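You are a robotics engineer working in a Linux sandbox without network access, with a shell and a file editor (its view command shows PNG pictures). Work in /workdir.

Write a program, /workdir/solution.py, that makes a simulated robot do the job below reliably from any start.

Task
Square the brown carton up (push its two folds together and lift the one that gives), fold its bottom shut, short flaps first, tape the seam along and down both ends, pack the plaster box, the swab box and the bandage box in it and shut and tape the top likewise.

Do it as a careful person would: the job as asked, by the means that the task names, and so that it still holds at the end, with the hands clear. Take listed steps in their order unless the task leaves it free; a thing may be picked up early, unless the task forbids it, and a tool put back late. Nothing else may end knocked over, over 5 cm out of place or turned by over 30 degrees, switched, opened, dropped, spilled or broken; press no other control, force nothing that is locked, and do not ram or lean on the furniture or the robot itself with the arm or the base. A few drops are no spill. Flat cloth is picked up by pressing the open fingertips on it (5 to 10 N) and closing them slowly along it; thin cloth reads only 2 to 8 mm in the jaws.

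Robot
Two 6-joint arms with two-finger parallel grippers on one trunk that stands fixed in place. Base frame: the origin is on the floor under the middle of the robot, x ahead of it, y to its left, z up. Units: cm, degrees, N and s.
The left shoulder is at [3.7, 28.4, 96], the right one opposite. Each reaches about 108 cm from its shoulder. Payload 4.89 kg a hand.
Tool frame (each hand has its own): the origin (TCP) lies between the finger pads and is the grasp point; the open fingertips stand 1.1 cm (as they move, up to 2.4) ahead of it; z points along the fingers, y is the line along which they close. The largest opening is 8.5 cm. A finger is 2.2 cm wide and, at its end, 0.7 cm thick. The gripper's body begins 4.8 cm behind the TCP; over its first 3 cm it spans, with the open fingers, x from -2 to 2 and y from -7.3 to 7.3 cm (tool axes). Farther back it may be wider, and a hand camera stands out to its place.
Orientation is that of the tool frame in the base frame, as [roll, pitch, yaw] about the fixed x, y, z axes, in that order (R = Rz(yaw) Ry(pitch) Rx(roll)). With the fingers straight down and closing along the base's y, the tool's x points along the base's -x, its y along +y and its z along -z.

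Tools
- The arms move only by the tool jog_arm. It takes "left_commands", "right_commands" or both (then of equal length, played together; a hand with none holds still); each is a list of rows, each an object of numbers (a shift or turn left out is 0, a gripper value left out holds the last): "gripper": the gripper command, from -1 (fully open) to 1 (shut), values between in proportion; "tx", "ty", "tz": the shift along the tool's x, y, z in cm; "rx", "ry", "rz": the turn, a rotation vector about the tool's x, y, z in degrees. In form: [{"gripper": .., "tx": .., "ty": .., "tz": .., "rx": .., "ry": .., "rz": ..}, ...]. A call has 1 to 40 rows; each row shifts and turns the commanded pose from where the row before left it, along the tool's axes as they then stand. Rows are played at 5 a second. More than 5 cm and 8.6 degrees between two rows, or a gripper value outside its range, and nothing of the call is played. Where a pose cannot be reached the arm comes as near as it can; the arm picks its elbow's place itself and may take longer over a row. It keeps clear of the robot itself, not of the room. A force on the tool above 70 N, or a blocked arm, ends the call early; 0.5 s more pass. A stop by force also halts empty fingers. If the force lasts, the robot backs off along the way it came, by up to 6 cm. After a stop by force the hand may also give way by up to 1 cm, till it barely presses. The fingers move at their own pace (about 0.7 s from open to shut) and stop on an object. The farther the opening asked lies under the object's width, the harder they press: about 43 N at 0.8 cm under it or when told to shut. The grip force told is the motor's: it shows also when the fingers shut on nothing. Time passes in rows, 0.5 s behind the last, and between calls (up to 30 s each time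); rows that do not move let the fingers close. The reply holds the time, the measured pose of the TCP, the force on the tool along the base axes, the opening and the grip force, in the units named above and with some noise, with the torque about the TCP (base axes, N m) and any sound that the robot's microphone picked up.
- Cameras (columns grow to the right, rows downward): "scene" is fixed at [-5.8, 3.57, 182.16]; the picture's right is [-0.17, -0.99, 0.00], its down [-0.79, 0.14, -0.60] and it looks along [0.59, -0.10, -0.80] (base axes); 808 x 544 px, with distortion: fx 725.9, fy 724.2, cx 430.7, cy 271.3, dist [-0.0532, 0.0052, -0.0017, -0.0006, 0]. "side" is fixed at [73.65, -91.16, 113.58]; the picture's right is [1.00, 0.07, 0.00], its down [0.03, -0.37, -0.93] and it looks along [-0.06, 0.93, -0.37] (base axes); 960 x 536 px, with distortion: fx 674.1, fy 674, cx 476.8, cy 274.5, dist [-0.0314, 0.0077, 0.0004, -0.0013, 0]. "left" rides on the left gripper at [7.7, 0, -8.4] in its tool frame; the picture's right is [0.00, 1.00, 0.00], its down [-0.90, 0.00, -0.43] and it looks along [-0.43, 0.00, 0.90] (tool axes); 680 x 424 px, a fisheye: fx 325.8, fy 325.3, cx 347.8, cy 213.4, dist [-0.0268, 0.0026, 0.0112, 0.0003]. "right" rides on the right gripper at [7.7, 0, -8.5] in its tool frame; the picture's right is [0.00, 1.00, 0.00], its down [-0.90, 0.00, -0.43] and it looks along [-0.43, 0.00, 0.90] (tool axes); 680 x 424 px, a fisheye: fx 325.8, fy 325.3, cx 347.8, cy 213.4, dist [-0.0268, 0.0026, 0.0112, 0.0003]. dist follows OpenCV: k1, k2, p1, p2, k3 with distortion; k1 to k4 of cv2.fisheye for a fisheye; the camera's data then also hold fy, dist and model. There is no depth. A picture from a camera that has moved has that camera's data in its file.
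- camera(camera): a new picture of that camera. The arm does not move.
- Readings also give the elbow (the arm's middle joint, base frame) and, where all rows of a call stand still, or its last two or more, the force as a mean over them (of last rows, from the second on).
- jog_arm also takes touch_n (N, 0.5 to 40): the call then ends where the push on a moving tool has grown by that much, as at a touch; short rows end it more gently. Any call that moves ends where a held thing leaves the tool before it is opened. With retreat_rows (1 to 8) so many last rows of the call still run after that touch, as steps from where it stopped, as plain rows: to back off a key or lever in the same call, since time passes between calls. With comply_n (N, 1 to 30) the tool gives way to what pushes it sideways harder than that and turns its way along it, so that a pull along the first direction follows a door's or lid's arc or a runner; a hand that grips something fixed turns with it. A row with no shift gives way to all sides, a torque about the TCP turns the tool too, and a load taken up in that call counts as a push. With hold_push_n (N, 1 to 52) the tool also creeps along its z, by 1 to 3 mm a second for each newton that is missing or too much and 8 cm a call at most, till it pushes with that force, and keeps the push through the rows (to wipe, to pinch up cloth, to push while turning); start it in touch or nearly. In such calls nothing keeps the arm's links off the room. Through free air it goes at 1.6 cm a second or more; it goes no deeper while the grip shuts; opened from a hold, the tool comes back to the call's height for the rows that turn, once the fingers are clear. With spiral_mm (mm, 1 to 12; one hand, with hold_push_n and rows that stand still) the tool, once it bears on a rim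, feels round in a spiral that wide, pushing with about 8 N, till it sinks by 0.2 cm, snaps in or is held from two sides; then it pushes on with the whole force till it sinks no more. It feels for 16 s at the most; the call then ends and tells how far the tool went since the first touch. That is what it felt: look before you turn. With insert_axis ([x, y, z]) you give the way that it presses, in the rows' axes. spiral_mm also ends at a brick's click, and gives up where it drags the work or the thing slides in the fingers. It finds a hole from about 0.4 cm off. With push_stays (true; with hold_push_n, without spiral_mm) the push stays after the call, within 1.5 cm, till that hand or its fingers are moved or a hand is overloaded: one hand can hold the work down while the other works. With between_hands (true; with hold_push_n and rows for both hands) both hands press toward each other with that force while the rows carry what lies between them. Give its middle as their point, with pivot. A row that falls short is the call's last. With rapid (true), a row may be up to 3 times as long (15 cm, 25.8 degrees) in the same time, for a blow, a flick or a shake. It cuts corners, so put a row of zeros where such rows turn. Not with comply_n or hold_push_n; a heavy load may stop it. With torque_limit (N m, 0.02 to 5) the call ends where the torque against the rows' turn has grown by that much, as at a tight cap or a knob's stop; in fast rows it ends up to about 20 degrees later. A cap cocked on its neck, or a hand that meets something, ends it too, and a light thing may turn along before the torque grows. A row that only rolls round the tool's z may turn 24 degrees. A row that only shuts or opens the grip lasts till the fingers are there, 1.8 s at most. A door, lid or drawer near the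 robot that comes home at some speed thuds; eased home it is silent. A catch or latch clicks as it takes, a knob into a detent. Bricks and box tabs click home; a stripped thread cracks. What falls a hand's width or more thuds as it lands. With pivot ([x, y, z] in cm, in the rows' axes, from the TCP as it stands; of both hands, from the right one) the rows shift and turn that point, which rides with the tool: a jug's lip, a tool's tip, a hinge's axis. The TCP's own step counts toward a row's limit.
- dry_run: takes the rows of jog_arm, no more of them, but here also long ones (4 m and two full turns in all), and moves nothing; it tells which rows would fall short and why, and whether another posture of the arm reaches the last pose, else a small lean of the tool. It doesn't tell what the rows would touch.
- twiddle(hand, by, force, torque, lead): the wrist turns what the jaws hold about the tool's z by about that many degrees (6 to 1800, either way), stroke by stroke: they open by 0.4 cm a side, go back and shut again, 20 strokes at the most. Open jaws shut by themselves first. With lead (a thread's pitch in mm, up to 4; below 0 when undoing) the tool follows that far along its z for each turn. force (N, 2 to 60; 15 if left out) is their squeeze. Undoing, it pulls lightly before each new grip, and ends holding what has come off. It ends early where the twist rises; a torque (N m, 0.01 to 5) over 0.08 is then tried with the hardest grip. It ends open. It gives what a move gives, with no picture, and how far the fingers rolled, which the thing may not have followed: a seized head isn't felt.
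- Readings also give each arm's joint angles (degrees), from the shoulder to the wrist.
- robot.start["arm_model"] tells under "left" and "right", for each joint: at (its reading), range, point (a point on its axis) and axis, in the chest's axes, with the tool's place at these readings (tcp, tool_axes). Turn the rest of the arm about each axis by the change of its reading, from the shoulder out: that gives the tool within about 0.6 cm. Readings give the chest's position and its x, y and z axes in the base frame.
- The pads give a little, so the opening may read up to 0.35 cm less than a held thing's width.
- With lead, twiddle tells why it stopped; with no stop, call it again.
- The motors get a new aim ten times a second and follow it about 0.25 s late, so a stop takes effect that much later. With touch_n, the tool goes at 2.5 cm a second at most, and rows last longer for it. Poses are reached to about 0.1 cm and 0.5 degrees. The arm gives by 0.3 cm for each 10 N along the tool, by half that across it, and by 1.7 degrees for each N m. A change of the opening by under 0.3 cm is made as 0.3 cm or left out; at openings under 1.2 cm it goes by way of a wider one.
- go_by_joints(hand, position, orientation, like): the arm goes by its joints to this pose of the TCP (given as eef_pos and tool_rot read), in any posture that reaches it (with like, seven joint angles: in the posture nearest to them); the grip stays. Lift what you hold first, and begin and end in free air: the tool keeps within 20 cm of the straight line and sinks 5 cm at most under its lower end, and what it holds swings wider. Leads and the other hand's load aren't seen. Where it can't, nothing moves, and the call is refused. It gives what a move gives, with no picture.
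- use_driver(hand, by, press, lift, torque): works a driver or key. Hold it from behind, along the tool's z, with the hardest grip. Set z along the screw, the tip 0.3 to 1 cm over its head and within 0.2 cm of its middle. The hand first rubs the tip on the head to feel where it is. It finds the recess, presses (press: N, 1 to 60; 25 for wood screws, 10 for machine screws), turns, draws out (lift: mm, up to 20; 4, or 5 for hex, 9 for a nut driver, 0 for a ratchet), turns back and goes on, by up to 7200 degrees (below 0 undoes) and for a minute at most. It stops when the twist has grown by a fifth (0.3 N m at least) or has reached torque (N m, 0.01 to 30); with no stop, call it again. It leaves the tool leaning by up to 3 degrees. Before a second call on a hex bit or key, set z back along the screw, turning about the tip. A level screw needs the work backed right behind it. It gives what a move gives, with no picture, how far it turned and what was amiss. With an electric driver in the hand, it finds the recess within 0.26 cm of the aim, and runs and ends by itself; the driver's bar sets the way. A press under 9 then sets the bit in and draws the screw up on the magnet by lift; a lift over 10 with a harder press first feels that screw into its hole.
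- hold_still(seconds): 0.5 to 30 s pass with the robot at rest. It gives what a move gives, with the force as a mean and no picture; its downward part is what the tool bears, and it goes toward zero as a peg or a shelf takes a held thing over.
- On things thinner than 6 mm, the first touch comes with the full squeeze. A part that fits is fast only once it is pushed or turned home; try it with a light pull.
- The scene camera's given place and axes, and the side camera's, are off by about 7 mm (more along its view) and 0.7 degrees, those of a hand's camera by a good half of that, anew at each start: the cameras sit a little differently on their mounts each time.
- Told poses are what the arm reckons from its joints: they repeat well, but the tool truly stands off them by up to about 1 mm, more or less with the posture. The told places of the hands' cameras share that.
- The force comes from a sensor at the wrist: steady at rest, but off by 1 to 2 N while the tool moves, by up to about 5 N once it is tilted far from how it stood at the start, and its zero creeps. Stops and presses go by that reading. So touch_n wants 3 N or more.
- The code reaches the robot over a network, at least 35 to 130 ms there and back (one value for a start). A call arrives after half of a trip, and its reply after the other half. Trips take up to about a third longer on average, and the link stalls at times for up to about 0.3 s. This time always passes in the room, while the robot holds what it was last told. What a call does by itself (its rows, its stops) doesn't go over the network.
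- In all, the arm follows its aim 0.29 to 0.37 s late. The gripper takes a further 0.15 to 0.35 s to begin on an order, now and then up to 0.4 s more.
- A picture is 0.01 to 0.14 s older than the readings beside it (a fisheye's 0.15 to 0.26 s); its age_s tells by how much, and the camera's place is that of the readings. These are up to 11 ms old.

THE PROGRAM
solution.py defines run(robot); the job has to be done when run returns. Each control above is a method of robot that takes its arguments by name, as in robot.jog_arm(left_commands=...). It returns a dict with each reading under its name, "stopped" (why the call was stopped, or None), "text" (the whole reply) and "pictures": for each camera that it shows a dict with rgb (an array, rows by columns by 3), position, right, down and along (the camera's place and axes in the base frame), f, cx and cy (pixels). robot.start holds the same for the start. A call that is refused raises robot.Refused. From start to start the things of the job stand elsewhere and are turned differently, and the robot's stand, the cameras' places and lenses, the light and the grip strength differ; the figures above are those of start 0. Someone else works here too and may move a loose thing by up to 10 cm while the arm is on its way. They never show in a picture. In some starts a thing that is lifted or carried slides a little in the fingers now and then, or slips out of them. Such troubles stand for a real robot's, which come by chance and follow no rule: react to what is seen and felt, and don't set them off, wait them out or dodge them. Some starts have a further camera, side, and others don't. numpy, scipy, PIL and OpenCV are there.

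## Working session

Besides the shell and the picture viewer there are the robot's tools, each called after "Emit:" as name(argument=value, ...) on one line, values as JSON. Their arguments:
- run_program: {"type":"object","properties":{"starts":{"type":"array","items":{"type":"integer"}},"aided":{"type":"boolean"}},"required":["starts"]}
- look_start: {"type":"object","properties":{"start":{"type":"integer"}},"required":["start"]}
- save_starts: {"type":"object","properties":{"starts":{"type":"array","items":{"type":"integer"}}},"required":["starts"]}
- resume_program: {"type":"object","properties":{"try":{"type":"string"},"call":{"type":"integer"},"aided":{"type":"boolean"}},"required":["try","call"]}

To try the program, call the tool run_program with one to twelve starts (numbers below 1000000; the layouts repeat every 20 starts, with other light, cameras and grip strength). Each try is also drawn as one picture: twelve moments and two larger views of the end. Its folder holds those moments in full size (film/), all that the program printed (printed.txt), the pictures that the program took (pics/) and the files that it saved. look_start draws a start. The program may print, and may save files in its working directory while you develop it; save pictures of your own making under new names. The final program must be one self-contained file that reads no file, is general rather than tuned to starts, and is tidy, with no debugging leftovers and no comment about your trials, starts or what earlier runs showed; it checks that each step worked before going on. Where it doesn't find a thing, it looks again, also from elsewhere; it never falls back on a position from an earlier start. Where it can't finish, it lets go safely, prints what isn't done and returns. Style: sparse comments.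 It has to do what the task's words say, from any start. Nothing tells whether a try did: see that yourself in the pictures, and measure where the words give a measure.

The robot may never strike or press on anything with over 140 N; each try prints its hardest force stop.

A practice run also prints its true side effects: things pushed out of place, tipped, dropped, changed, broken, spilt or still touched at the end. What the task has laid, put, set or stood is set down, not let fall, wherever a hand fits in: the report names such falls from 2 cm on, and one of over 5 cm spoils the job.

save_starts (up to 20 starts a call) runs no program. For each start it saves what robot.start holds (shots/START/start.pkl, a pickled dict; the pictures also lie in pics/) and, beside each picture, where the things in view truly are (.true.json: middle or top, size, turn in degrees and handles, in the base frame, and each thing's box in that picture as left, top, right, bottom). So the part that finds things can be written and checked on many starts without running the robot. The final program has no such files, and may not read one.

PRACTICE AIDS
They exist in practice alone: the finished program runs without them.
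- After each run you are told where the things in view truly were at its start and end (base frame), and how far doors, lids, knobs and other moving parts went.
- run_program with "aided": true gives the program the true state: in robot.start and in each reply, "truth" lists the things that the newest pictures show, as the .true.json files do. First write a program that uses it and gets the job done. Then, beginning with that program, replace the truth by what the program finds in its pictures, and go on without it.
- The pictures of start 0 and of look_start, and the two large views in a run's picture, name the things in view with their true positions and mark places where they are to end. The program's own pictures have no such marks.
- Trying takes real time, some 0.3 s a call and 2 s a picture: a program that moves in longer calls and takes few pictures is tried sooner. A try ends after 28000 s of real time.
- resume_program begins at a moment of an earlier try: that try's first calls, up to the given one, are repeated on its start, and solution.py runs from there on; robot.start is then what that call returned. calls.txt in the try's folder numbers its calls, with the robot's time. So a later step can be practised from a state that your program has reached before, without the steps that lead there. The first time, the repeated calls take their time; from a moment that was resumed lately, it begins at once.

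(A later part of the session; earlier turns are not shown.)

```bash
cd /workdir && sed -n 1,460p src/steps.py
```

```text
# ---------------------------------------------------------------- the job

GUN, GUN_WEIGHT = 'tape gun', 4.5
GUN_PARTS = (((12.6, 2.2, 4.3), (-8.8, -1.7)), ((10.6, 10.6, 5.8), (3.35, 0.95)), ((8, 5, 5.8), (11.5, -4)))
GRASP = tool((sin(41), 0, -cos(41)), -X, (-4.7, -1.71, 2.85))
GUN_BALLS = np.array([(14.2, -5, 4.4, 1.6), (14.2, -5, 1.4, 1.6), (10.2, -2, 2.9, 3), (3.4, 1, 2.9, 5.4),
                      (-4.8, -1.7, 2.9, 2.2), (-8.8, -1.7, 2.9, 2.2), (-13.3, -1.7, 2.9, 2.2)])
GUN_BALLS[:, :3] = apply(inv(GRASP), GUN_BALLS[:, :3])
SLOTS = {'plaster box': 5, 'swab box': -5, 'bandage box': 4.5}


def up(by, T):
    return shift(0, 0, by) @ T


def on_flap(outward, angle, radius, clear=0.0, inner=False):
    """A point on a flap that is folded in by this angle, and its normal, seen from the middle of the opening."""
    hinge = LONG / 2 * outward - BOARD * Z if outward[0] else SHORT / 2 * outward
    along, face = cos(angle) * Z - sin(angle) * outward, sin(angle) * Z + cos(angle) * outward
    if inner:
        return hinge + radius * along - clear * face, -face
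    return hinge + radius * along + (BOARD + clear) * face, face


def alike(A, B, period=360, within=1.2):
    return norm((A - B)[:2, 3]) < within and abs(wrap(yaw_of(A) - yaw_of(B), period)) < 5 * within


class Job:
    def __init__(self, robot):
        self.arms = Arms(robot)
        self.fixed = [BEAM]
        self.loose, self.parts, self.places, self.homes = {}, {}, {}, {}
        self.offset, self.cast = {}, {}
        self.held, self.merits, self.picks = {}, [], {}

    # ------------------------------------------------------------ the room

    def furnish(self, L):
        """The table, the wall, its shelf and rail, and the leaflet, from the middle of the leaflet's foot."""
        self.table = L
        self.fixed = [BEAM, block(L @ shift(0, -5, -36), (160, 50, 72)), block(L @ shift(0, 30, 50), (300, 20, 300)),
                      block(L @ shift(0, 10, 90), (150, 25, 43)), block(L @ shift(20, 16, 31), (100, 8, 3)),
                      block(L @ LEAFLET @ shift(0, 2, 15), (43, 4, 31))]

    def enter(self, name, T, *parts):
        self.places[name], self.parts[name] = T, parts or self.parts[name]
        self.loose[name] = [block(T @ shift(*middle, size[2] / 2), size) for size, middle in self.parts[name]]

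    def stand(self, stance, T):
        """Notes how and where the carton stands; T lies on the table under the middle of its walls."""
        size, middle, height = STANCES[stance]
        self.stance, self.middle, self.mouth = stance, up(height, T), up(height + DEEP / 2, T)
        self.enter('carton', T, (size, middle))

    def level(self, T):
        return up(self.table[2, 3] - T[2, 3], T)

    def on_table(self, point):
        u, v, _ = apply(inv(self.table), point)
        return abs(u) < 65 and -35 < v < 18

    def blocks(self, *but):
        return self.fixed + [b for name, parts in self.loose.items() if name not in but for b in parts]

    # ------------------------------------------------------------ moving

    def plan(self, what, paths, but=('carton',), more=(), still=None, load=None, least=-0.2):
        """Picks for each hand the best of the paths that its function gives; a hand without one stays where it is."""
        options = {}
        for hand, (path, *choices) in paths.items():
            options[hand] = [(sum(c.index(v) for c, v in zip(choices, how)) / 100, path(*how), how)
                             for how in itertools.product(*choices)]
        n = len(options[hand][0][1])
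        for hand in set(HANDS) - set(options):
            options[hand] = [(0, [self.arms.pose(hand) if still is None else still] * n, None)]
        merit, self.picks = choose(options, self.blocks(*but) + list(more), load or self.arms.load, keep=20)
        note('plan', what, round(merit, 2), self.picks)
        self.merits.append(merit)
        if merit < least:
            raise NoWay('no way for the arms to ' + what)
        return {h: paths[h][0](*self.picks[h]) for h in paths}

    def travel(self, goals, **how):
        self.arms.travel(goals, self.blocks(), **how)

    def follow(self, paths, first, last=None, **how):
        self.arms.go({h: p[first:last] for h, p in paths.items()}, **how)

    def lift(self, by, *hands):
        """Raises the hands as far as the furniture lets them, drawing them in where they would pass their reach."""
        paths = {}
        for hand in hands:
            self.arms.settle(hand)
            T = self.arms.aim[hand]
            for draw in (0, 3, 6, 9):
                poses = [shift(by * t * Z + draw * t * t * inward(hand, T)) @ T for t in np.linspace(0, 1, 6)]
                posture = Posture(hand, poses)
                if posture.slack[-1] > 0.2:
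                    break
            room = posture.room(self.fixed)
            poses = poses[:np.flatnonzero(room >= min(room[0], 2))[-1] + 1]
            paths[hand] = poses[-1:] if draw == 0 else poses
        return self.arms.move(paths, step=1.5)

    def attempt(self, step, *arguments):
        """Tries a step, and takes the hands off the work if it fails."""
        try:
            step(*arguments)
            return True
        except Failed:
            probe('TROUBLE ' + str(sys.exc_info()[1]), cams=['scene'])
            self.lift(10, *HANDS)
            return False

    def pick_up(self, hand, name, load=()):
        """Notes that a hand holds a thing, and where that came from."""
        self.homes.setdefault(name, self.places[name])
        self.held[hand] = name, inv(self.places[name]) @ self.arms.aim[hand], self.arms.gap(hand)
        self.arms.load[hand] = load
        del self.loose[name]

    def holds(self, hand):
        return hand in self.held and abs(self.arms.gap(hand) - self.held[hand][2]) < 0.6

    def let_go(self, hand, by):
        self.arms.release(self.held.pop(hand)[2] + by if hand in self.held else 8.5, hand)

    def carry(self, hand, goal):
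        """Takes a held thing through free air, and tells whether it is still in the fingers."""
        try:
            self.travel({hand: goal})
        except Failed as trouble:
            if 'left the tool' not in str(trouble):
                raise
            probe('DROPPED', cams=['scene'])
        if not self.holds(hand):
            self.places[self.held[hand][0]] = self.level(shift(self.arms.aim[hand][:3, 3]))
        return self.holds(hand)

    def put_back(self, hand):
        """Sets a held thing down where it was taken, and tells whether it got there."""
        arms, (name, grasp, _) = self.arms, self.held[hand]
        T = self.homes[name] @ grasp
        if self.holds(hand) and self.carry(hand, up(5, T)):
            arms.move({hand: up(1.2, T)}, step=2, rest=1) or arms.move({hand: up(-0.4, T)}, step=0.2, touch_n=5)
        there = self.holds(hand)
        probe(f'{name} down')
        self.let_go(hand, 3.3)
        if there:
            self.enter(name, self.homes[name])
        arms.settle(hand)
        clear = up(0.5, arms.aim[hand] @ shift(0, 0, -1.5))
        arms.move({hand: [clear, up(7.5, clear)]})
        return there

    def choose_place(self):
        """The spot near the table's front edge where the arms get best at the carton in all the steps to come."""
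        rated, F, start = [], self.places['carton'], self.stance
        for yaw, u in itertools.product((0, -10, 10, 48), (-5, -8, -2, -11)):
            depth = (LONG * abs(sin(yaw)) + SHORT * cos(yaw)) / 2 + 1.7
            self.place, self.merits = self.table @ flat(u, depth - self.edge, 0, yaw), []
            try:
                for stance in ('standing', 'lying', 'open'):
                    self.turning(stance)
                    self.stand(stance, self.place)
                    if stance != 'lying':
                        self.bracing(self.back_flap(self.front_flap(self.short_flaps()['left'][-1], stance == 'open')[-1])[-1])
                for name, slot in SLOTS.items():
                    self.packing(name, slot, self.places[name], BOXES[name], self.place @ shift(35, -10, 35) @ spin(X, 180))
                rated.append((min(self.merits) - len(rated) / 100, self.place))
            except NoWay:
                rated.append((len(self.merits) / 100 - 1, self.place))
            self.stand(start, F)
            if rated[-1][0] > 0.45:
                break
        self.place = max(rated, key=lambda r: r[0])[1]
        note('PLACE', round(max(r[0] for r in rated), 2), (inv(self.table) @ self.place)[:2, 3].round(1), round(yaw_of(inv(self.table) @ self.place)))

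    # ------------------------------------------------------------ looking

    def view(self, camera, reply=None):
        """A camera's picture, with the robot's own parts left out."""
        arms = self.arms
        reply = reply or arms.robot.camera(camera=camera)
        arms.last.update(reply)
        picture = reply['pictures'][camera]
        if camera in HANDS and self.offset.get(camera, (0, 0))[1] < 0.5 and arms.gap(camera) > 8:
            found = camera_offset(picture, arms.pose(camera), arms.gap(camera))
            self.offset[camera] = max(found, self.offset.get(camera, found), key=lambda f: f[1])
        view = View(picture, self.offset[camera][0] if camera in self.offset else (0, 0, 0))
        view.tone[..., 1:] -= self.cast.get(camera, 0)
        for hand in HANDS:
            y, z = arms.gap(hand) / 2, tip(arms.gap(hand))
            fingers = [(0, s * (y + a), z - b, r) for s in (-1, 1)
                       for a, b, r in ((0.4, 0.8, 1.4), (0.6, 2.3, 1.5), (0.9, 4, 1.9), (1.2, 6, 2.5))]
            posture = Posture(hand, [arms.pose(hand)], (fingers,))
            view.hide(posture.centres[0], posture.radii)
        record(camera, reply, view)
        return view

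    def look(self, targets, distance=42, slants=(35, 25, 45, 15), attempt=0):
        """Takes the hands' cameras to where they see their targets, and gives their views."""
        def pose(hand, slant, toward, side):
            ray = self.table[:3, :3] @ leaning(SIGN[hand] * slant, -toward)
            side = (self.table @ spin(Z, SIGN[hand] * side))[:3, :3] @ -Y
            return [tool(ray, side, targets[hand] - (distance + 3 * attempt) * ray) @ spin(Y, 14) @ shift(-7.7, 0, 8.45)]

        towards = ((15, 25, 5, 35), (35, 30, 40, 20), (0, 5, -5, 15))[attempt % 3]
        paths = self.plan('look', {h: (partial(pose, h), slants, towards, (0, 45, -45, 90, -90)) for h in targets}, but=(), least=-1)
        try:
            self.travel({h: p[0] for h, p in paths.items()}, gap=8.5)
        except Failed:
            probe('TROUBLE looking ' + str(sys.exc_info()[1]))
            self.arms.grip(8.5, *targets)
        return [self.view(h) for h in targets]

    def survey(self):
        """Finds the table by its leaflet, and the things on it."""
        arms = self.arms
        views = [self.view(camera, arms.robot.start) for camera in arms.robot.start['pictures']]
        for attempt in range(3):
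            L, score = find_leaflet(views, TABLE)
            report('leaflet', L, score)
            if score > 0.35:
                break
            arms.go({h: shift(-6, -8 * SIGN[h], 6) @ arms.aim[h] for h in HANDS}, rest=1)
            views = [self.view(camera) for camera in arms.robot.start['pictures']]
        else:
            raise Failed('cannot make out the table')
        self.furnish(L)
        targets = {h: apply(L, (SIGN[h] * 30, -16, 0)) for h in HANDS}
        views = self.look(targets, 45, (5, 15, -5))
        for hand, view in zip(HANDS, views):
            self.cast[hand] = np.median(view.tone[~view.hidden], axis=0)[1:] - np.float32(TABLE_TINT)
            view.tone[..., 1:] -= self.cast[hand]
        self.furnish(settle_leaflet(views, L, 3)[0])
        self.edge = find_edge(views, self.table)
        report('leaflet', self.table, self.edge)
        missing = [GUN, *BOXES]
        self.places = {name: self.level(shift(targets['right' if name == GUN else 'left'])) for name in missing}
        for attempt in (1, 2, 3):
            missing = [name for name in missing if not self.spot(name, views)]
            if missing and attempt < 3:
                views = self.look(targets, 45, (5, 15, -5), attempt)
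        self.stand('flat', self.table @ shift(-6, -15, 0))
        self.see('flat')

    def spot(self, name, views):
        """Finds the gun or a small box on the table; gives its pose and its size, or nothing."""
        if name == GUN:
            (T, score), size = find_gun(views, self.table[2, 3], self.on_table), None
        else:
            T, size, score = find_box(views, name, self.table[2, 3], self.on_table)
        report(name, T, score)
        if score > 0.55:
            self.enter(name, T, *(GUN_PARTS if name == GUN else [(size, (0, 0))]))
            return T, size

    def see(self, *stances, hands=HANDS, slants=(35, 25, 45, 15)):
        """Finds the carton in one of these stances."""
        for attempt in range(3):
            views = self.look({h: up(3, self.middle)[:3, 3] for h in hands}, 42, slants, attempt)
            views += [self.view(h) for h in HANDS if h not in hands]
            if self.recognise(views, *stances, wide=attempt > 0):
                return views
        raise Failed('cannot make out the carton')

    def recognise(self, views, *stances, wide=False):
        found = [(*find_carton(views, stance, self.level(self.middle), wide), stance) for stance in stances]
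        T, angle, score, stance = max(found, key=lambda f: f[2])
        report('carton', T, [(f[3], round(float(f[2]), 2)) for f in found], stance, angle)
        if score < (0.37 if alike(T, self.middle, 360, 2) else 0.42) or not self.on_table(T[:3, 3]):
            return False
        self.stand(stance, T)
        self.angle = angle
        return True

    def reach(self, name, hand, paths):
        """Takes a hand over a thing, and makes sure that it is still there; gives the hand's path and the thing's size."""
        before = None
        for attempt in range(5):
            places = {hand: up(3, self.places[name])[:3, 3]}
            found = self.spot(name, self.look(places, 32, (10, 0, 20, -10), 0 if before else attempt))
            if not found:
                continue
            poses = paths(*found)
            self.travel({hand: poses[0]})
            if before and alike(before[0], found[0], 180):
                return poses, found[1]
            before, again = found, self.spot(name, [self.view(hand)])
            if again and alike(again[0], found[0], 180):
                return poses, found[1]
        raise Failed('cannot find the ' + name)

    # ------------------------------------------------------------ squaring

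    def square(self):
        for attempt in range(8):
            if self.stance == 'tube' and abs(self.angle - 90) < 9:
                return
            goal = self.roomier() if self.angle < 70 and attempt < 6 else None
            self.attempt(self.raise_walls if goal is None else partial(self.slide, goal))
            self.see('tube', 'flat')
        raise Failed('the carton does not stay square')

    def squaring(self, F, start=0, towards=(0, 8, 15), heights=(0, 0), least=-0.2):
        """The hands' paths: the right pushes one fold up against the left, which then takes over on top."""
        sag = 1.2 * cos(start) ** 2 * (start > 0)
        arc = [(start, -1.5 - 0.5 * (start > 0), sag), (start, 0, sag)] + [step for step in (
            (0, 0.8, 0), (8, 0.8, 0), (15, 0.7, 0), (25, 0.4, 0), (35, 0.2, 0), (47, 0.2, 0), (60, 0.2, 0), (70, 0.1, 0),
            (80, 0, 0.05), (88, 0, 0.3)) if step[0] >= start + 5 * (start > 0)]

        def on_top(angle, slide=0.0, clear=-0.3):
            at = np.array([SHORT * cos(angle) + slide - 1, 0, 2 * BOARD + SHORT * sin(angle) + clear + heights[0]])
            return F @ press(leaning(-25), -X, fingertips(5), at, Z)

        def left():
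            poses = []
            for angle, squeeze, _ in arc:
                lean = np.interp(angle, (50, 86), (8, 24))
                at = (-11 + min(squeeze, 0) - np.interp(angle, (50, 86), (0, 0.25)), 0,
                      max(BOARD, 2.2 * sin(lean) + 0.05) + heights[0])
                poses.append(F @ tool(leaning(-lean), -X, at, (-1.1, 0, tip(5))))
            return [up(6, poses[0]), *poses, shift(-F[:3, 0]) @ poses[-1], on_top(88, -15, 2), on_top(88, 0, 2), on_top(88),
                    *map(on_top, (88, 95, 102, 110, 118, 126, 133)), *[on_top(a, 0, 0) for a in (125, 115, 105)],
                    on_top(95, 0, 0.6), on_top(90, 0, 4)]

        def right(side, toward):
            poses = []
            for angle, squeeze, sink in arc:
                lean, angle = np.interp(angle, (60, 88), (18, 4)), max(angle, 2)
                at = (11 - squeeze + SHORT * cos(angle), 0, BOARD + SHORT * sin(angle) - sink + heights[1])
                corner = (-1.1 * side, 0.7 * side * np.sign(toward), tip(0))
                poses.append(F @ shift(at) @ spin(X, toward) @ tool(leaning(lean), side * X, (0, 0, 0), corner))
            return [up(6, poses[0]), *poses, *[poses[-1]] * 4, *[shift(F[:3, :3] @ (3, 0, 3)) @ poses[-1]] * 12]

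        return self.plan('square the carton', {'left': (left,), 'right': (right, (-1, 1), towards)},
                         load={'left': (knuckles(5),), 'right': (knuckles(0),)}, least=least)

    def roomier(self):
        """The nearest spot where both hands get well at the carton's folds, unless it lies at one."""
        F, best = self.places['carton'], (-1, None)
        others = [b for name, parts in self.loose.items() if name != 'carton' for b in parts] + self.fixed[2:]
        for u, v in sorted(itertools.product((0, -3, 3, -6, 6, -10, 10), (0, -3, 3, -6, -10, 7, -14)), key=norm):
            goal = shift(self.table[:3, :3] @ (u, v, 0)) @ F
            points = apply(goal, list(itertools.product(range(-10, 26, 5), (-11, -5, 0, 5, 11), (1,))))
            front = apply(inv(self.table) @ goal, [(-11, 0, 0), (26, 0, 0)])[:, 1].min() + self.edge
            if (u or v) and (clearance(points[None], 2.5, others)[0] < 0 or front < 7):
                continue
            self.squaring(goal, least=-np.inf)
            merit = self.merits[-1] + 0.2 * (u == v == 0)
            if merit > best[0] + 0.05:
                best = merit, goal if u or v else None
            if merit > 0.45:
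                break
        note('ROOM', None if best[1] is None else (inv(F) @ best[1])[:2, 3].round(1), round(best[0], 2))
        return best[1]

    def slide(self, goal):
        """Presses the carton flat, and draws it along under the right's fingertips."""
        def path(side, lean, toward):
            grasps = [press(leaning(lean, -toward), side * X, fingertips(5), (SHORT * (cos(a) - 0.5), 0, SHORT * sin(a) + 1.4), Z)
                      for a in np.linspace(self.angle, 0, 5)]
            return [up(6, F @ grasps[0]), *(F @ grasps), goal @ grasps[-1]]

        arms, F = self.arms, self.places['carton']
        over, *down, start, end = self.plan('slide the carton', {'right': (path, (-1, 1), (10, 20, 35), (0, 15, 30))})['right']
        self.travel({'right': over}, gap=5)
        push = 9 + float(arms.force('right')[2])
        arms.go({'right': [*down, start]}, step=1)
        arms.go({'right': [start] * 5 + [end]}, step=0.8, rest=2, hold_push_n=max(push, 5), insert_axis=(-start[2, :3]).tolist())
        probe('slid')
        self.lift(6 + SHORT * sin(self.angle), 'right')
        self.stand('tube' if self.angle else 'flat', goal)

    def raise_walls(self):
        """Pushes the carton's folds together, lifts the right one and creases the corners well past square."""
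        arms, F, start = self.arms, self.places['carton'], min(self.angle, 80)
        paths = self.squaring(F, start)
        self.travel({h: p[0] for h, p in paths.items()}, gap={'left': 5, 'right': 0})
        if self.stance == 'flat':
            left, right = (self.feel_table(h, paths[h][1]) for h in HANDS)
            if abs(left - right) > 0.45:
                raise Failed('a finger has come down on the carton')
            self.furnish(up((left + right) / 2 - self.table[2, 3], self.table))
            F = self.level(F)
            paths = self.squaring(F, 0, self.picks['right'][1:], ((left - right) / 2, (right - left) / 2))
        self.follow(paths, 1, 2, step=1.5, rest=2)
        free = {h: arms.force(h) for h in HANDS}
        self.follow(paths, 2, 3, step=0.5)
        self.follow(paths, 3, 4, step=0.3, rest=2)
        probe('pushed')
        if self.stance == 'flat' and (arms.force('right') - free['right']) @ F[:3, 0] < 2:
            raise Failed('the fingers do not meet the folds')
        self.follow(paths, 4, -16, step=1, rest=2)
        for _ in range(4):
            probe('raised')
            if (arms.force('right') - free['right'])[2] > 6:
                break
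            arms.go({'right': up(-0.12, arms.aim['right'])}, rest=2)
        for poses in (paths['left'][-17], paths['left'][-16:-13]):
            arms.go({'left': poses}, step=2.5, rest=1)
            if (arms.force('right') - free['right'])[2] < 3:
                raise Failed('the fold has slipped off the finger')
        arms.go({'left': paths['left'][-13]}, step=0.6, rest=2)
        probe('on top')
        arms.go({'right': paths['right'][-1]}, step=1.5)
        arms.go({'left': paths['left'][-12:-5]}, step=0.7, rest=22)
        probe('peak')
        arms.go({'left': paths['left'][-5:]}, step=1.2)
        self.stand('tube', F)

    def feel_table(self, hand, T):
        """The table's height, from a touch just below the pose T."""
        arms = self.arms
        arms.go({hand: up(2, T)}, step=2, rest=1)
        if not arms.move({hand: up(-2.5, T)}, step=0.15, touch_n=4):
            raise Failed('cannot feel the table')
        height = apply(arms.pose(hand), fingertips(5 if hand == 'left' else 0))[:, 2].min()
        note('table', round(height, 2), 'seen', round(self.table[2, 3], 2), arms.force(hand))
        arms.go({hand: up(2, T)}, step=2)
        return height

    # ------------------------------------------------------------ turning

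    def turn(self, stance):
        """Brings the carton to the working place, tipping it away by a quarter turn if the stance is a new one."""
        before = self.stance
        for _ in range(4):
            if before == 'tube':
                self.square()
            self.attempt(self.quarter_turn, stance)
            self.see(stance, before)
            if self.stance == stance:
                return
        raise Failed('the carton does not turn over')

    def turning(self, stance):
        """The hands' paths: the left turns the carton by one end wall, about the right's fingertips on the other."""
        K, end = self.middle, up(STANCES[stance][2] + 0.1, self.place)
        top, by = max(K[2, 3], end[2, 3]) + 4, -90 * (stance != self.stance)
        states = [K] + [up(top - T[2, 3], T) @ spin(X, by * t)
                        for t in np.linspace(0, 1, 7) for T in [between(K, end, t)]] + [end @ spin(X, by)]

        def grasp(s, lean, start, roll, clear=0.0):
            along = -s * sin(lean) * X + cos(lean) * (sin(start) * Y - cos(start) * Z)
            side = cos(roll) * s * X + sin(roll) * unit(np.cross(along, X))
            return press(along, side, fingertips(5 if s < 0 else 0), s * (LONG / 2 + BOARD + clear) * X, s * X)

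        def path(s, frames, hold, start):
            off, on = (grasp(s, hold[0], start, hold[1], clear) for clear in (2.5, 0))
            return [up(4, frames[0] @ off), frames[0] @ off, *[T @ on for T in frames], frames[-1] @ off, up(4, frames[-1] @ off)]

        # Leans and rolls at which only the fingertips touch the wall.
        left = [(45, 0), (35, 0), (55, 0)]
        right = [(lean, s * roll) for lean, roll in ((38, 25), (45, 25), (26, 20), (32, 45), (38, 70), (39, 100), (32, 135))
                 for s in (1, -1)]
```

```bash
cd /workdir && sed -n 461,900p src/steps.py
```

```text
        level = [flat(*T[:3, 3], yaw_of(T)) for T in states]
        return states, self.plan('turn the carton over', {
            'left': (partial(path, -1, states), left, (55, 45, 65, 35)),
            'right': (partial(path, 1, level), right, (20, 35, 0, 50, -15, 65))},
            load={'left': ([(0, -2.9, 1, 0.3), (0, 2.9, 1, 0.3)],)})

    def quarter_turn(self, stance):
        arms, (states, paths) = self.arms, self.turning(stance)

        def push(T):
            return (arms.force('right') - arms.force('left') - free) @ T[:3, 0] / 2

        self.travel({h: p[0] for h, p in paths.items()}, gap={'left': 5, 'right': 0})
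        self.follow(paths, 1, 2, step=2)
        free, squeeze = arms.force('right') - arms.force('left'), 0
        self.follow(paths, 2, 3, step=1, rest=1)
        while push(states[0]) < 7:
            if squeeze > 1.3:
                arms.go({h: p[1] for h, p in paths.items()}, step=1.5)
                raise Failed('the carton is not between the hands')
            squeeze += np.clip((10 - push(states[0])) / 45, 0.08, 0.25)
            arms.go({h: shift(-SIGN[h] * squeeze * states[0][:3, 0]) @ p[2] for h, p in paths.items()}, rest=2)
        note('push', round(squeeze, 2), round(push(states[0]), 1))
        for h, p in paths.items():
            p[2:-2] = [shift(-SIGN[h] * squeeze * T[:3, 0]) @ pose for T, pose in zip(states, p[2:-2])]
        self.follow(paths, 3, -3, step=2, turn=5)
        self.follow(paths, -3, -2, step=1.2, rest=1)
        held = push(states[-1]) > 3
        probe(f'turned {push(states[-1]):.1f}')
        self.follow(paths, -2, step=1.5)
        self.stand(stance, self.place)
        if not held:
            raise Failed('the carton has slipped')

    # ------------------------------------------------------------ folding

    def short_flaps(self):
        """The hands' paths; the left's open fingers end on both short flaps."""
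        C = self.mouth

        def left(side, back):
            arc = (0, 5.8, 2), (0, 5.8), (15, 5.8), (30, 5.8), (45, 6), (55, 6.2), (62, 6.4), (76, 6.4), (103, 6.1)
            poses = [C @ press(leaning(0, back), side * Y, fingertips(8.5, [-side]), *np.add(on_flap(-X, *f), [3.2 * Y, 0 * Y]))
                     for f in arc]
            return [up(5, poses[0]), *poses, poses[-1]]

        def right(side, lean, front):
            arc = (0, 5.8, 2), (0, 5.8), (15, 5.8), (32, 5.6), (52, 5), (72, 4), (88, 3.2), (92, 3.2), (92, 3.2)
            poses = [C @ press(leaning(lean, -front), side * X, fingertips(0), *np.add(on_flap(X, *f), [3.2 * Y, 0 * Y]))
                     for f in arc]
            return [up(5, poses[0]), *poses, C @ shift(5, 0, 10) @ inv(C) @ poses[-1]]

        return self.plan('fold the short flaps', {'left': (left, (1, -1), (0, 10, 20)),
                                                  'right': (right, (1, -1), (35, 45, 25), (0, 15, 25))})

    def front_flap(self, left, wide=True):
        """The right hand's path, first on the flap's edge, so that the carton does not slide, then on its face."""
        C = self.mouth
        arc = [(-55, 1.2), (-35, 1.2), (-18, 1.1), (-8, 0.7), (0, 0.5)] if wide else [(-20, -0.4), (2, 0.1)]
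        arc += [(6, 0.4), (15, 0.4), (25, 0.4), (35, 0.3), (45, 0.2)]

        def path(side, lean, aside):
            hand = leaning(aside, -lean), side * Y
            edge = [C @ press(*hand, [(0, y, tip(0)) for y in (-0.7, 0.7)], on_flap(-Y, angle, FLAP - sink)[0] + X, Z)
                    for angle, sink in arc]
            face = [C @ press(*hand, fingertips(0), *np.add(on_flap(-Y, *f), [u * X, 0 * X]))
                    for u, *f in ((1.5, 58, 5.8), (2.5, 70, 4.8), (3.5, 82, 4), (3.5, 90, 3.5, -1.0))]
            return [up(5 + 4 * wide, edge[0]), *edge, *face]

        return self.plan('fold the front flap', {'right': (path, (-1, 1), (35, 45), (10, 25, 0))}, still=left)['right']

    def back_flap(self, right):
        """The left hand's path; its open fingers end on both long flaps."""
        C, out = self.mouth, -20 * (self.stance == 'splayed')

        def path(side, lean):
            arc = ((out, 6.6, 2), (out, 6.6), (out / 2, 6.7), (10, 6.7), (25, 6.4), (40, 5.9), (55, 5.2), (70, 4.2), (82, 3.3),
                   (90, 2.9, -0.9))
            poses = [C @ press(leaning(-lean), side * X, fingertips(8.5, [-side]),
                               *np.add(on_flap(Y, *f), [np.interp(f[0], (40, 82), (-2, -4.5)) * X, 0 * X])) for f in arc]
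            return [up(5, poses[0]), *poses]

        return self.plan('fold the back flap', {'left': (path, (-1, 1), (35, 45, 25))}, still=right)['left']

    def fold_short(self):
        arms, paths = self.arms, self.short_flaps()
        self.travel({h: p[0] for h, p in paths.items()}, gap={'left': 8.5, 'right': 0})
        free = arms.force('left')
        self.follow(paths, 1, -1, step=1.2, rest=1)
        self.follow(paths, -1, step=2.5)
        probe(f'short flaps {(arms.force("left") - free)[2]:.1f}')
        if (arms.force('left') - free)[2] < 1.5:
            raise Failed('the short flaps are not under the fingers')

    def fold_long(self, stance, again):
        """Folds the long flaps, and leaves the left hand holding them down."""
        arms = self.arms
        path = self.front_flap(arms.pose('left'), again or self.stance == 'splayed')
        self.travel({'right': path[0]}, gap=0)
        free = arms.force('right')
        arms.go({'right': path[1:]}, step=1, rest=2)
        _, back, down = (arms.force('right') - free) @ self.mouth[:3, :3]
        probe(f'front flap {back:.1f} {down:.1f}')
        if down < max(4, back):
            raise Failed('the front flap is not under the fingers')
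        self.lift(np.clip(self.mouth[2, 3] + 10 - arms.aim['left'][2, 3], 0, 10), 'left')
        path = self.back_flap(arms.pose('right'))
        self.travel({'left': path[0]}, gap=8.5)
        self.stand(stance, self.places['carton'])
        arms.go({'left': path[1:]}, step=1, rest=1)
        arms.back_off(7, 'right')
        arms.bear('left', 20)
        height = apply(inv(self.mouth) @ arms.pose('left'), fingertips(8.5))[:, 2].min()
        probe(f'shut {height:.2f}')
        if not -0.6 < height < 1.2:
            raise Failed('the long flaps do not lie flat')

    def open_out(self):
        for _ in range(3):
            self.attempt(self.splay)
            self.see('splayed', 'open')
            if self.stance == 'splayed':
                return
        raise Failed('the flaps do not stay open')

    def splay(self):
        """Bends the long flaps outward, to make room for the hand."""
        C = self.mouth

        def path(s, side, lean, outward):
            arc = [(0, 5.8, 2.5), (0, 5.8), (-15, 5.8), (-25, 5.8), (-35, 5.8), (-42, 5.8), (-25, 5.8, 0.5), (-10, 5.8, 1)]
            poses = [C @ press(leaning(s * lean, -s * outward), side * s * X, fingertips(0), *on_flap(-s * Y, *f, inner=True))
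                     for f in arc]
            return [up(4, poses[0]), *poses, up(5, poses[-1])]

        ends = [block(C @ shift(s * 11.2, 0, 3.5), (0.4, 14.4, 7.5)) for s in (-1, 1)]
        paths = self.plan('open the flaps out', {
            h: (partial(path, SIGN[h]), (-1, 1), (30, 40, 20), (0, -10)) for h in HANDS}, more=ends)
        self.travel({h: p[0] for h, p in paths.items()}, gap=0)
        self.follow(paths, 1, 7, step=1.2, rest=4)
        self.follow(paths, 7, step=2)
        self.stand('splayed', self.places['carton'])

    # ------------------------------------------------------------ taping

    def seal(self, stance):
        """Shuts the flaps that stand up, short ones first, and tapes them."""
        for attempt in range(5):
            if not alike(self.places['carton'], self.place, 360, 4):
                self.turn(self.stance)
            if (self.stance == stance or self.attempt(self.fold_short)) and self.attempt(self.fold_long, stance, attempt > 0):
                self.tape()
                if self.taped(stance):
                    return
            else:
                before = self.stance
                self.see(before, stance)
                self.stand(before, self.places['carton'])
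        raise Failed('the flaps do not stay shut')

    def taped(self, stance):
        shows = np.nan
        for slants in ((48, 42, 35), (55, 40, 30)):
            shows = np.fmax(shows, tape_shows(self.see(stance, slants=slants), self.mouth))
            note('TAPE', np.round(shows, 2))
            if (shows > 0.12).all():
                break
        return not (shows <= 0.12).any()

    def tape(self):
        arms = self.arms
        for _ in range(4):
            self.stand(self.stance, self.level(find_seam(self.see(self.stance, hands=['right']), self.mouth)))
            report('carton', self.places['carton'], 0, 'seam', 0)
            if self.take_gun() and self.bring_gun():
                break
            self.let_go('right', 3.3)
            arms.back_off(6, 'right')
            arms.bear('left', 20)
        else:
            raise Failed('cannot hold the tape gun')
        if not self.attempt(self.lay_tape):
            self.lift(np.clip(5 - self.roller()[2], 0, 10), 'right')
        u, _, z = self.roller()
        if u < 5:
            arms.move({'right': [self.gun(max(u, -10), z, -55), self.gun(10, z, -80)]})
        for _ in range(3):
            if self.put_back('right') or not self.take_gun():
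                break
        self.lift(6, 'left')

    def gun(self, u, z, angle):
        """The right hand's pose with the gun's roller at this place in the plane of the seam."""
        grasp = self.held['right'][1] if 'right' in self.held else GRASP
        return self.mouth @ shift(u, 0, z) @ spin(X, 90) @ spin(Z, angle) @ inv(ROLLER) @ grasp

    def roller(self):
        return apply(inv(self.mouth), (self.arms.pose('right') @ inv(self.held['right'][1]) @ ROLLER)[:3, 3])

    def gun_grasp(self, G, _=None):
        def path(back):
            grasp = G @ GRASP
            return [up(9 - 0.75 * back, grasp @ shift(0, 0, -back)), up(0.5, grasp @ shift(0, 0, -1.5)), grasp]

        return self.plan('take the gun', {'right': (path, (8, 4, 1.5, 0))}, [GUN], least=0.1)['right']

    def draw_gun(self):
        """Slides the gun by its handle to the nearest spot where the hand can take it properly."""
        arms, G = self.arms, self.places[GUN]
        for by, yaw in itertools.product((0, 2.5, -2.5, 4, -4, 7, 10, 14), (yaw_of(G), yaw_of(self.table) + 90)):
            goal = flat(*G[:3, 3] + by * inward('right', G), yaw)
            try:
                self.gun_grasp(goal)
                if self.merits[-1] > 0.45:
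                    break
            except NoWay:
                pass

        def paths(G, _):
            def path(along, lean, side):
                grasp = tool((sin(lean), 0, -cos(lean)), side * X, (along, -1.71, 3.1))
                poses = [between(G, goal, t) @ grasp for t in np.linspace(0, 1, 7)]
                return [up(8, poses[0]), *poses, up(8, poses[-1])]

            return self.plan('draw the gun near', {'right': (path, (-8, -12), (20, 0, 40, -20), (-1, 1))}, [GUN])['right']

        poses, _ = self.reach(GUN, 'right', paths)
        arms.grip(5.5, 'right')
        if not arms.move({'right': poses[1]}, step=0.5, rest=1, touch_n=8):
            arms.grip(0, 'right')
            arms.move({'right': poses[2:-1]}, step=1, turn=4, rest=1)
            arms.grip(5.5, 'right')
            self.enter(GUN, goal)
        self.lift(8, 'right')

    def take_gun(self):
        arms = self.arms
        for _ in range(3):
            try:
                path, _ = self.reach(GUN, 'right', self.gun_grasp)
            except NoWay:
                self.draw_gun()
                continue
            arms.grip(5.5, 'right')
            if not arms.move({'right': path[1:]}, step=0.5, rest=1, touch_n=8):
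                arms.take(0, 'right')
                if 1.7 < arms.gap('right') < 2.7:
                    self.pick_up('right', GUN, (GUN_BALLS,))
                    self.lift(5, 'right')
                    probe('gun')
                    if self.holds('right'):
                        return True
                self.let_go('right', 3.3)
            self.lift(8, 'right')
        return False

    def bring_gun(self):
        """Takes the gun to the right end of the seam, and sees there how it lies in the fingers."""
        if not self.carry('right', self.gun(14.5, 3, -80)):
            return False
        view, hand = self.view('left'), self.arms.pose('right')
        G, score = find_held_gun(view, hand @ inv(GRASP))
        note('HELD', turn_of(inv(hand @ inv(GRASP)) @ G)[1].round(1), round(score, 2))
        if score > 0.45:
            self.held['right'] = GUN, inv(G) @ hand, self.held['right'][2]
        probe('gun ready', cams=['left'])
        return self.holds('right')

    def bracing(self, holding):
        """The left hand's path from the seam to the back flap, out of the way of the gun."""
        C, gun, lifted = self.mouth, self.gun, up(4.5, holding)

        def path(way, u, aside):
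            T = C @ press(leaning(*way), spin(Z, aside)[:3, 1], fingertips(0), np.array([u, 5.6, BOARD - 0.3]), Z)
            return [lifted, *swing('left', lifted, up(4, T), 4), *[T] * 9]

        def run(cut):
            return [gun(14.5, -4.6, -80), *[gun(7, 1.6, -80)] * 4, *[gun(u, 1.6, -65 - u) for u in (4, 0, -4, -8, -11)],
                    gun(-13, 1, -39), gun(-12.5, -5.5, cut), gun(-16, -5.5, cut), gun(-16, 5, -55)]

        ways = [(-30, 35), (-30, 40), (-15, 40), (-15, 45), (0, 40), (0, 45), (-30, 30), (15, 40), (15, 30)]
        paths = self.plan('hold the carton from behind', {'left': (path, ways, (-5, -7, -2), (30, 15, 0)), 'right': (run, (-48, -39))},
                          but=['carton', *(BOXES if self.stance == 'open' else ())], load={'right': (GUN_BALLS,)})
        return paths['left'][:6], self.picks['right'][0]

    def lay_tape(self):
        """Runs the gun up the right end, along the seam and down the left end, and pulls the tape off."""
        arms, C, gun, roller = self.arms, self.mouth, self.gun, self.roller

        def roll(goal, **how):
            """Rolls over the top with a steady push, and gives the roller's height."""
            axis = -between(arms.aim['right'], np.reshape(goal, (-1, 4, 4))[-1], 0.5)[2, :3]
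            arms.go({'right': goal}, hold_push_n=11.5 + zero, insert_axis=axis.tolist(), **how)
            arms.settle('right')
            probe(f'rolled {roller()}')
            if not (-0.5 < roller()[2] < 3 and self.holds('right')):
                raise Failed('the roller is not on the seam')
            return roller()[2]

        def meet(side, z, angle):
            """Presses the roller on an end wall; gives where it touched, and where it has to be aimed."""
            free = arms.force('right')
            if not arms.move({'right': gun(side * 10, z, angle)}, step=0.3, touch_n=3):
                raise Failed('the roller does not meet the carton')
            touch, depth = roller()[0], 0
            for more in (1.25, 0.3, 0.3):
                depth += more
                arms.go({'right': gun(touch - side * depth, z, angle)}, step=0.3, rest=2)
                push = side * (arms.force('right') - free) @ C[:3, 0]
                if push > 5.8:
                    break
            probe(f'wall {touch:.2f} {depth:.2f} {push:.1f}N {roller()}')
            return touch, touch - side * depth

        brace, cut = self.bracing(arms.pose('left'))
        arms.go({'right': gun(14.5, -4.6, -80)}, step=2, rest=2)
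        zero = float(arms.force('right')[2]) + GUN_WEIGHT
        wall, aim = meet(1, -4.6, -80)
        arms.go({'right': [gun(aim, 3, -80), gun(wall - 2.2, 3, -80), gun(wall - 2.2, 2.3, -80)]}, step=0.8)
        top = roll(arms.aim['right'], rest=7, push_stays=True)
        top = roll(gun(wall - 5.5, top, -80), step=0.8, push_stays=True)
        arms.settle('left')
        arms.go({'left': brace[0]})
        arms.go({'left': brace[1:5]}, gap=0, rest=3)
        arms.go({'left': brace[5]}, step=1.2, rest=1)
        arms.bear('left', 20)
        probe('braced')
        arms.settle('right')
        top = roll([arms.aim['right']] * 2 + [gun(wall - 23.4, top, -55)], step=0.8)
        arms.go({'right': [gun(wall - 24, top + 0.3, -39), gun(wall - 26, top, -39), gun(wall - 26, top - 1.5, -39)]},
                step=0.8, turn=5, rest=2)
        far, aim = meet(-1, top - 1.5, -39)
        arms.go({'right': gun(aim + 0.15, top - 7, -39)}, step=0.7, rest=1)
        probe(f'down {roller()}')
        arms.go({'right': [gun(far + 0.4, top - 7, cut), gun(far - 3.5, top - 7, cut), gun(far - 3.5, top + 4, -55)]}, step=2)
        probe('away')

    # ------------------------------------------------------------ packing

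    def packing(self, name, slot, I, size, right=None):
        """The left hand's path from over a small box at I to a slot, lengthwise, with the camera inside the flaps."""
        C = self.mouth
        goal = C @ shift(slot, 0, BOARD - DEEP)
        bulk = np.array([(9.8, 0, -8.5), (9.8, 0, -12), (-5.6, 0, -8.5), (-5.6, 0, -12.5), (-3.8, 0, -16), (3.8, 0, -16)])

        def grasp(side, lean, offset):
            return press(leaning(lean), side * X, fingertips(size[1]), np.array([offset, 0, 1.2]), Z)

        def fits(how):
            points = apply(inv(C) @ goal @ grasp(*how), bulk)
            return np.abs(points[points[:, 2] < FLAP + 1, 0]).max(initial=0) < LONG / 2 - 0.9

        def path(how, flip):
            source, T = I @ spin(Z, flip) @ grasp(*how), goal @ grasp(*how)
            over = up(DEEP + FLAP + 2.5, T)
            return [up(7, source), source, up(over[2, 3] - source[2, 3], source), over, up(9, T), T]

        s = -np.sign(slot)
        hows = list(filter(fits, itertools.product((s, -s), (0, -10, 10, -20, 20), (0, 1.2 * s, 2.4 * s))))
        carton = [block(self.places['carton'] @ shift(0, 0, z), size, slice(2))
                  for z, size in ((8.7, STANCES['open'][0]), (14, (22, 20.5, 7)))]
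        return self.plan('pack the ' + name, {'left': (path, hows, (0, 180))}, [name, 'carton'], carton, right)['left']

    def pack(self, name):
        """Sets a small box into the carton, at one end or else at the other."""
        arms, slot = self.arms, SLOTS[name]
        for _ in range(5):
            poses, size = self.reach(name, 'left', partial(self.packing, name, slot))
            arms.grip(size[1] + 1.8, 'left')
            if not arms.move({'left': poses[1]}, step=0.5, rest=1, touch_n=8):
                arms.take(size[1] - 0.9, 'left')
                probe('gripped')
                if abs(arms.gap('left') - size[1]) < 0.55:
                    self.pick_up('left', name)
                    if not arms.move({'left': poses[2]}) and self.carry('left', poses[3]):
                        arms.move({'left': up(-0.8, poses[5])}, step=0.4, touch_n=3.5)
                        height = (arms.pose('left') - poses[5])[2, 3]
                        probe(f'set {height:.2f}')
                        if self.holds('left') and height + size[2] > DEEP - 2 * BOARD:
                            slot = -slot
                            arms.move({'left': poses[3]})
                            self.put_back('left')
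                            continue
                self.let_go('left', 1)
            self.lift(poses[3][2, 3] - arms.pose('left')[2, 3], 'left')
            self.travel({'left': poses[3]}, gap=8.5)
            views = [self.view(h) for h in HANDS]
            if not self.recognise(views, 'splayed'):
                views = self.see('splayed')
            if self.packed(name, views[0]):
                self.loose.pop(name, None)
                return
        raise Failed('cannot get the ' + name + ' into the carton')

    def packed(self, name, view):
        found = [(area, apply(inv(self.mouth), middle)) for area, middle, _ in patches(view, name, self.mouth[2, 3] - 5)]
        note('PACKED', *[f'{a:.0f} {m[:2]}' for a, m in found])
        return any(area > 8 and abs(u) < LONG / 2 and abs(v) < SHORT / 2 for area, (u, v, _) in found)

    # ------------------------------------------------------------ the whole

    def steps(self):
        return [('square the carton', [self.survey, self.square]),
                ('shut and tape its bottom', [self.choose_place, partial(self.turn, 'standing'), partial(self.seal, 'capped')]),
                ('turn it over', [partial(self.turn, 'lying'), partial(self.turn, 'open'), self.open_out]),
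                *[('pack the ' + name, [partial(self.pack, name)]) for name in BOXES],
                ('shut and tape its top', [partial(self.see, 'splayed'), partial(self.seal, 'shut')])]

    def give_up(self):
        """Sets down what is still held, and takes the hands clear."""
        for hand in list(self.held):
            self.attempt(self.put_back, hand)
            if hand in self.held and self.arms.move({hand: self.level(self.arms.aim[hand])}, step=0.5, touch_n=5):
                self.let_go(hand, 3.3)
        self.lift(8, *HANDS)


def run(robot):
    job = Job(robot)
    steps = job.steps()
    for k, (_, parts) in enumerate(steps):
        try:
            for part in parts:
                part()
        except (Failed, robot.Refused) as trouble:
            print(f'Stopped: {trouble}. Not done: ' + ', '.join(name for name, _ in steps[k:]) + '.')
            return job.give_up()
    print('The carton is packed, and taped at both ends.')
```

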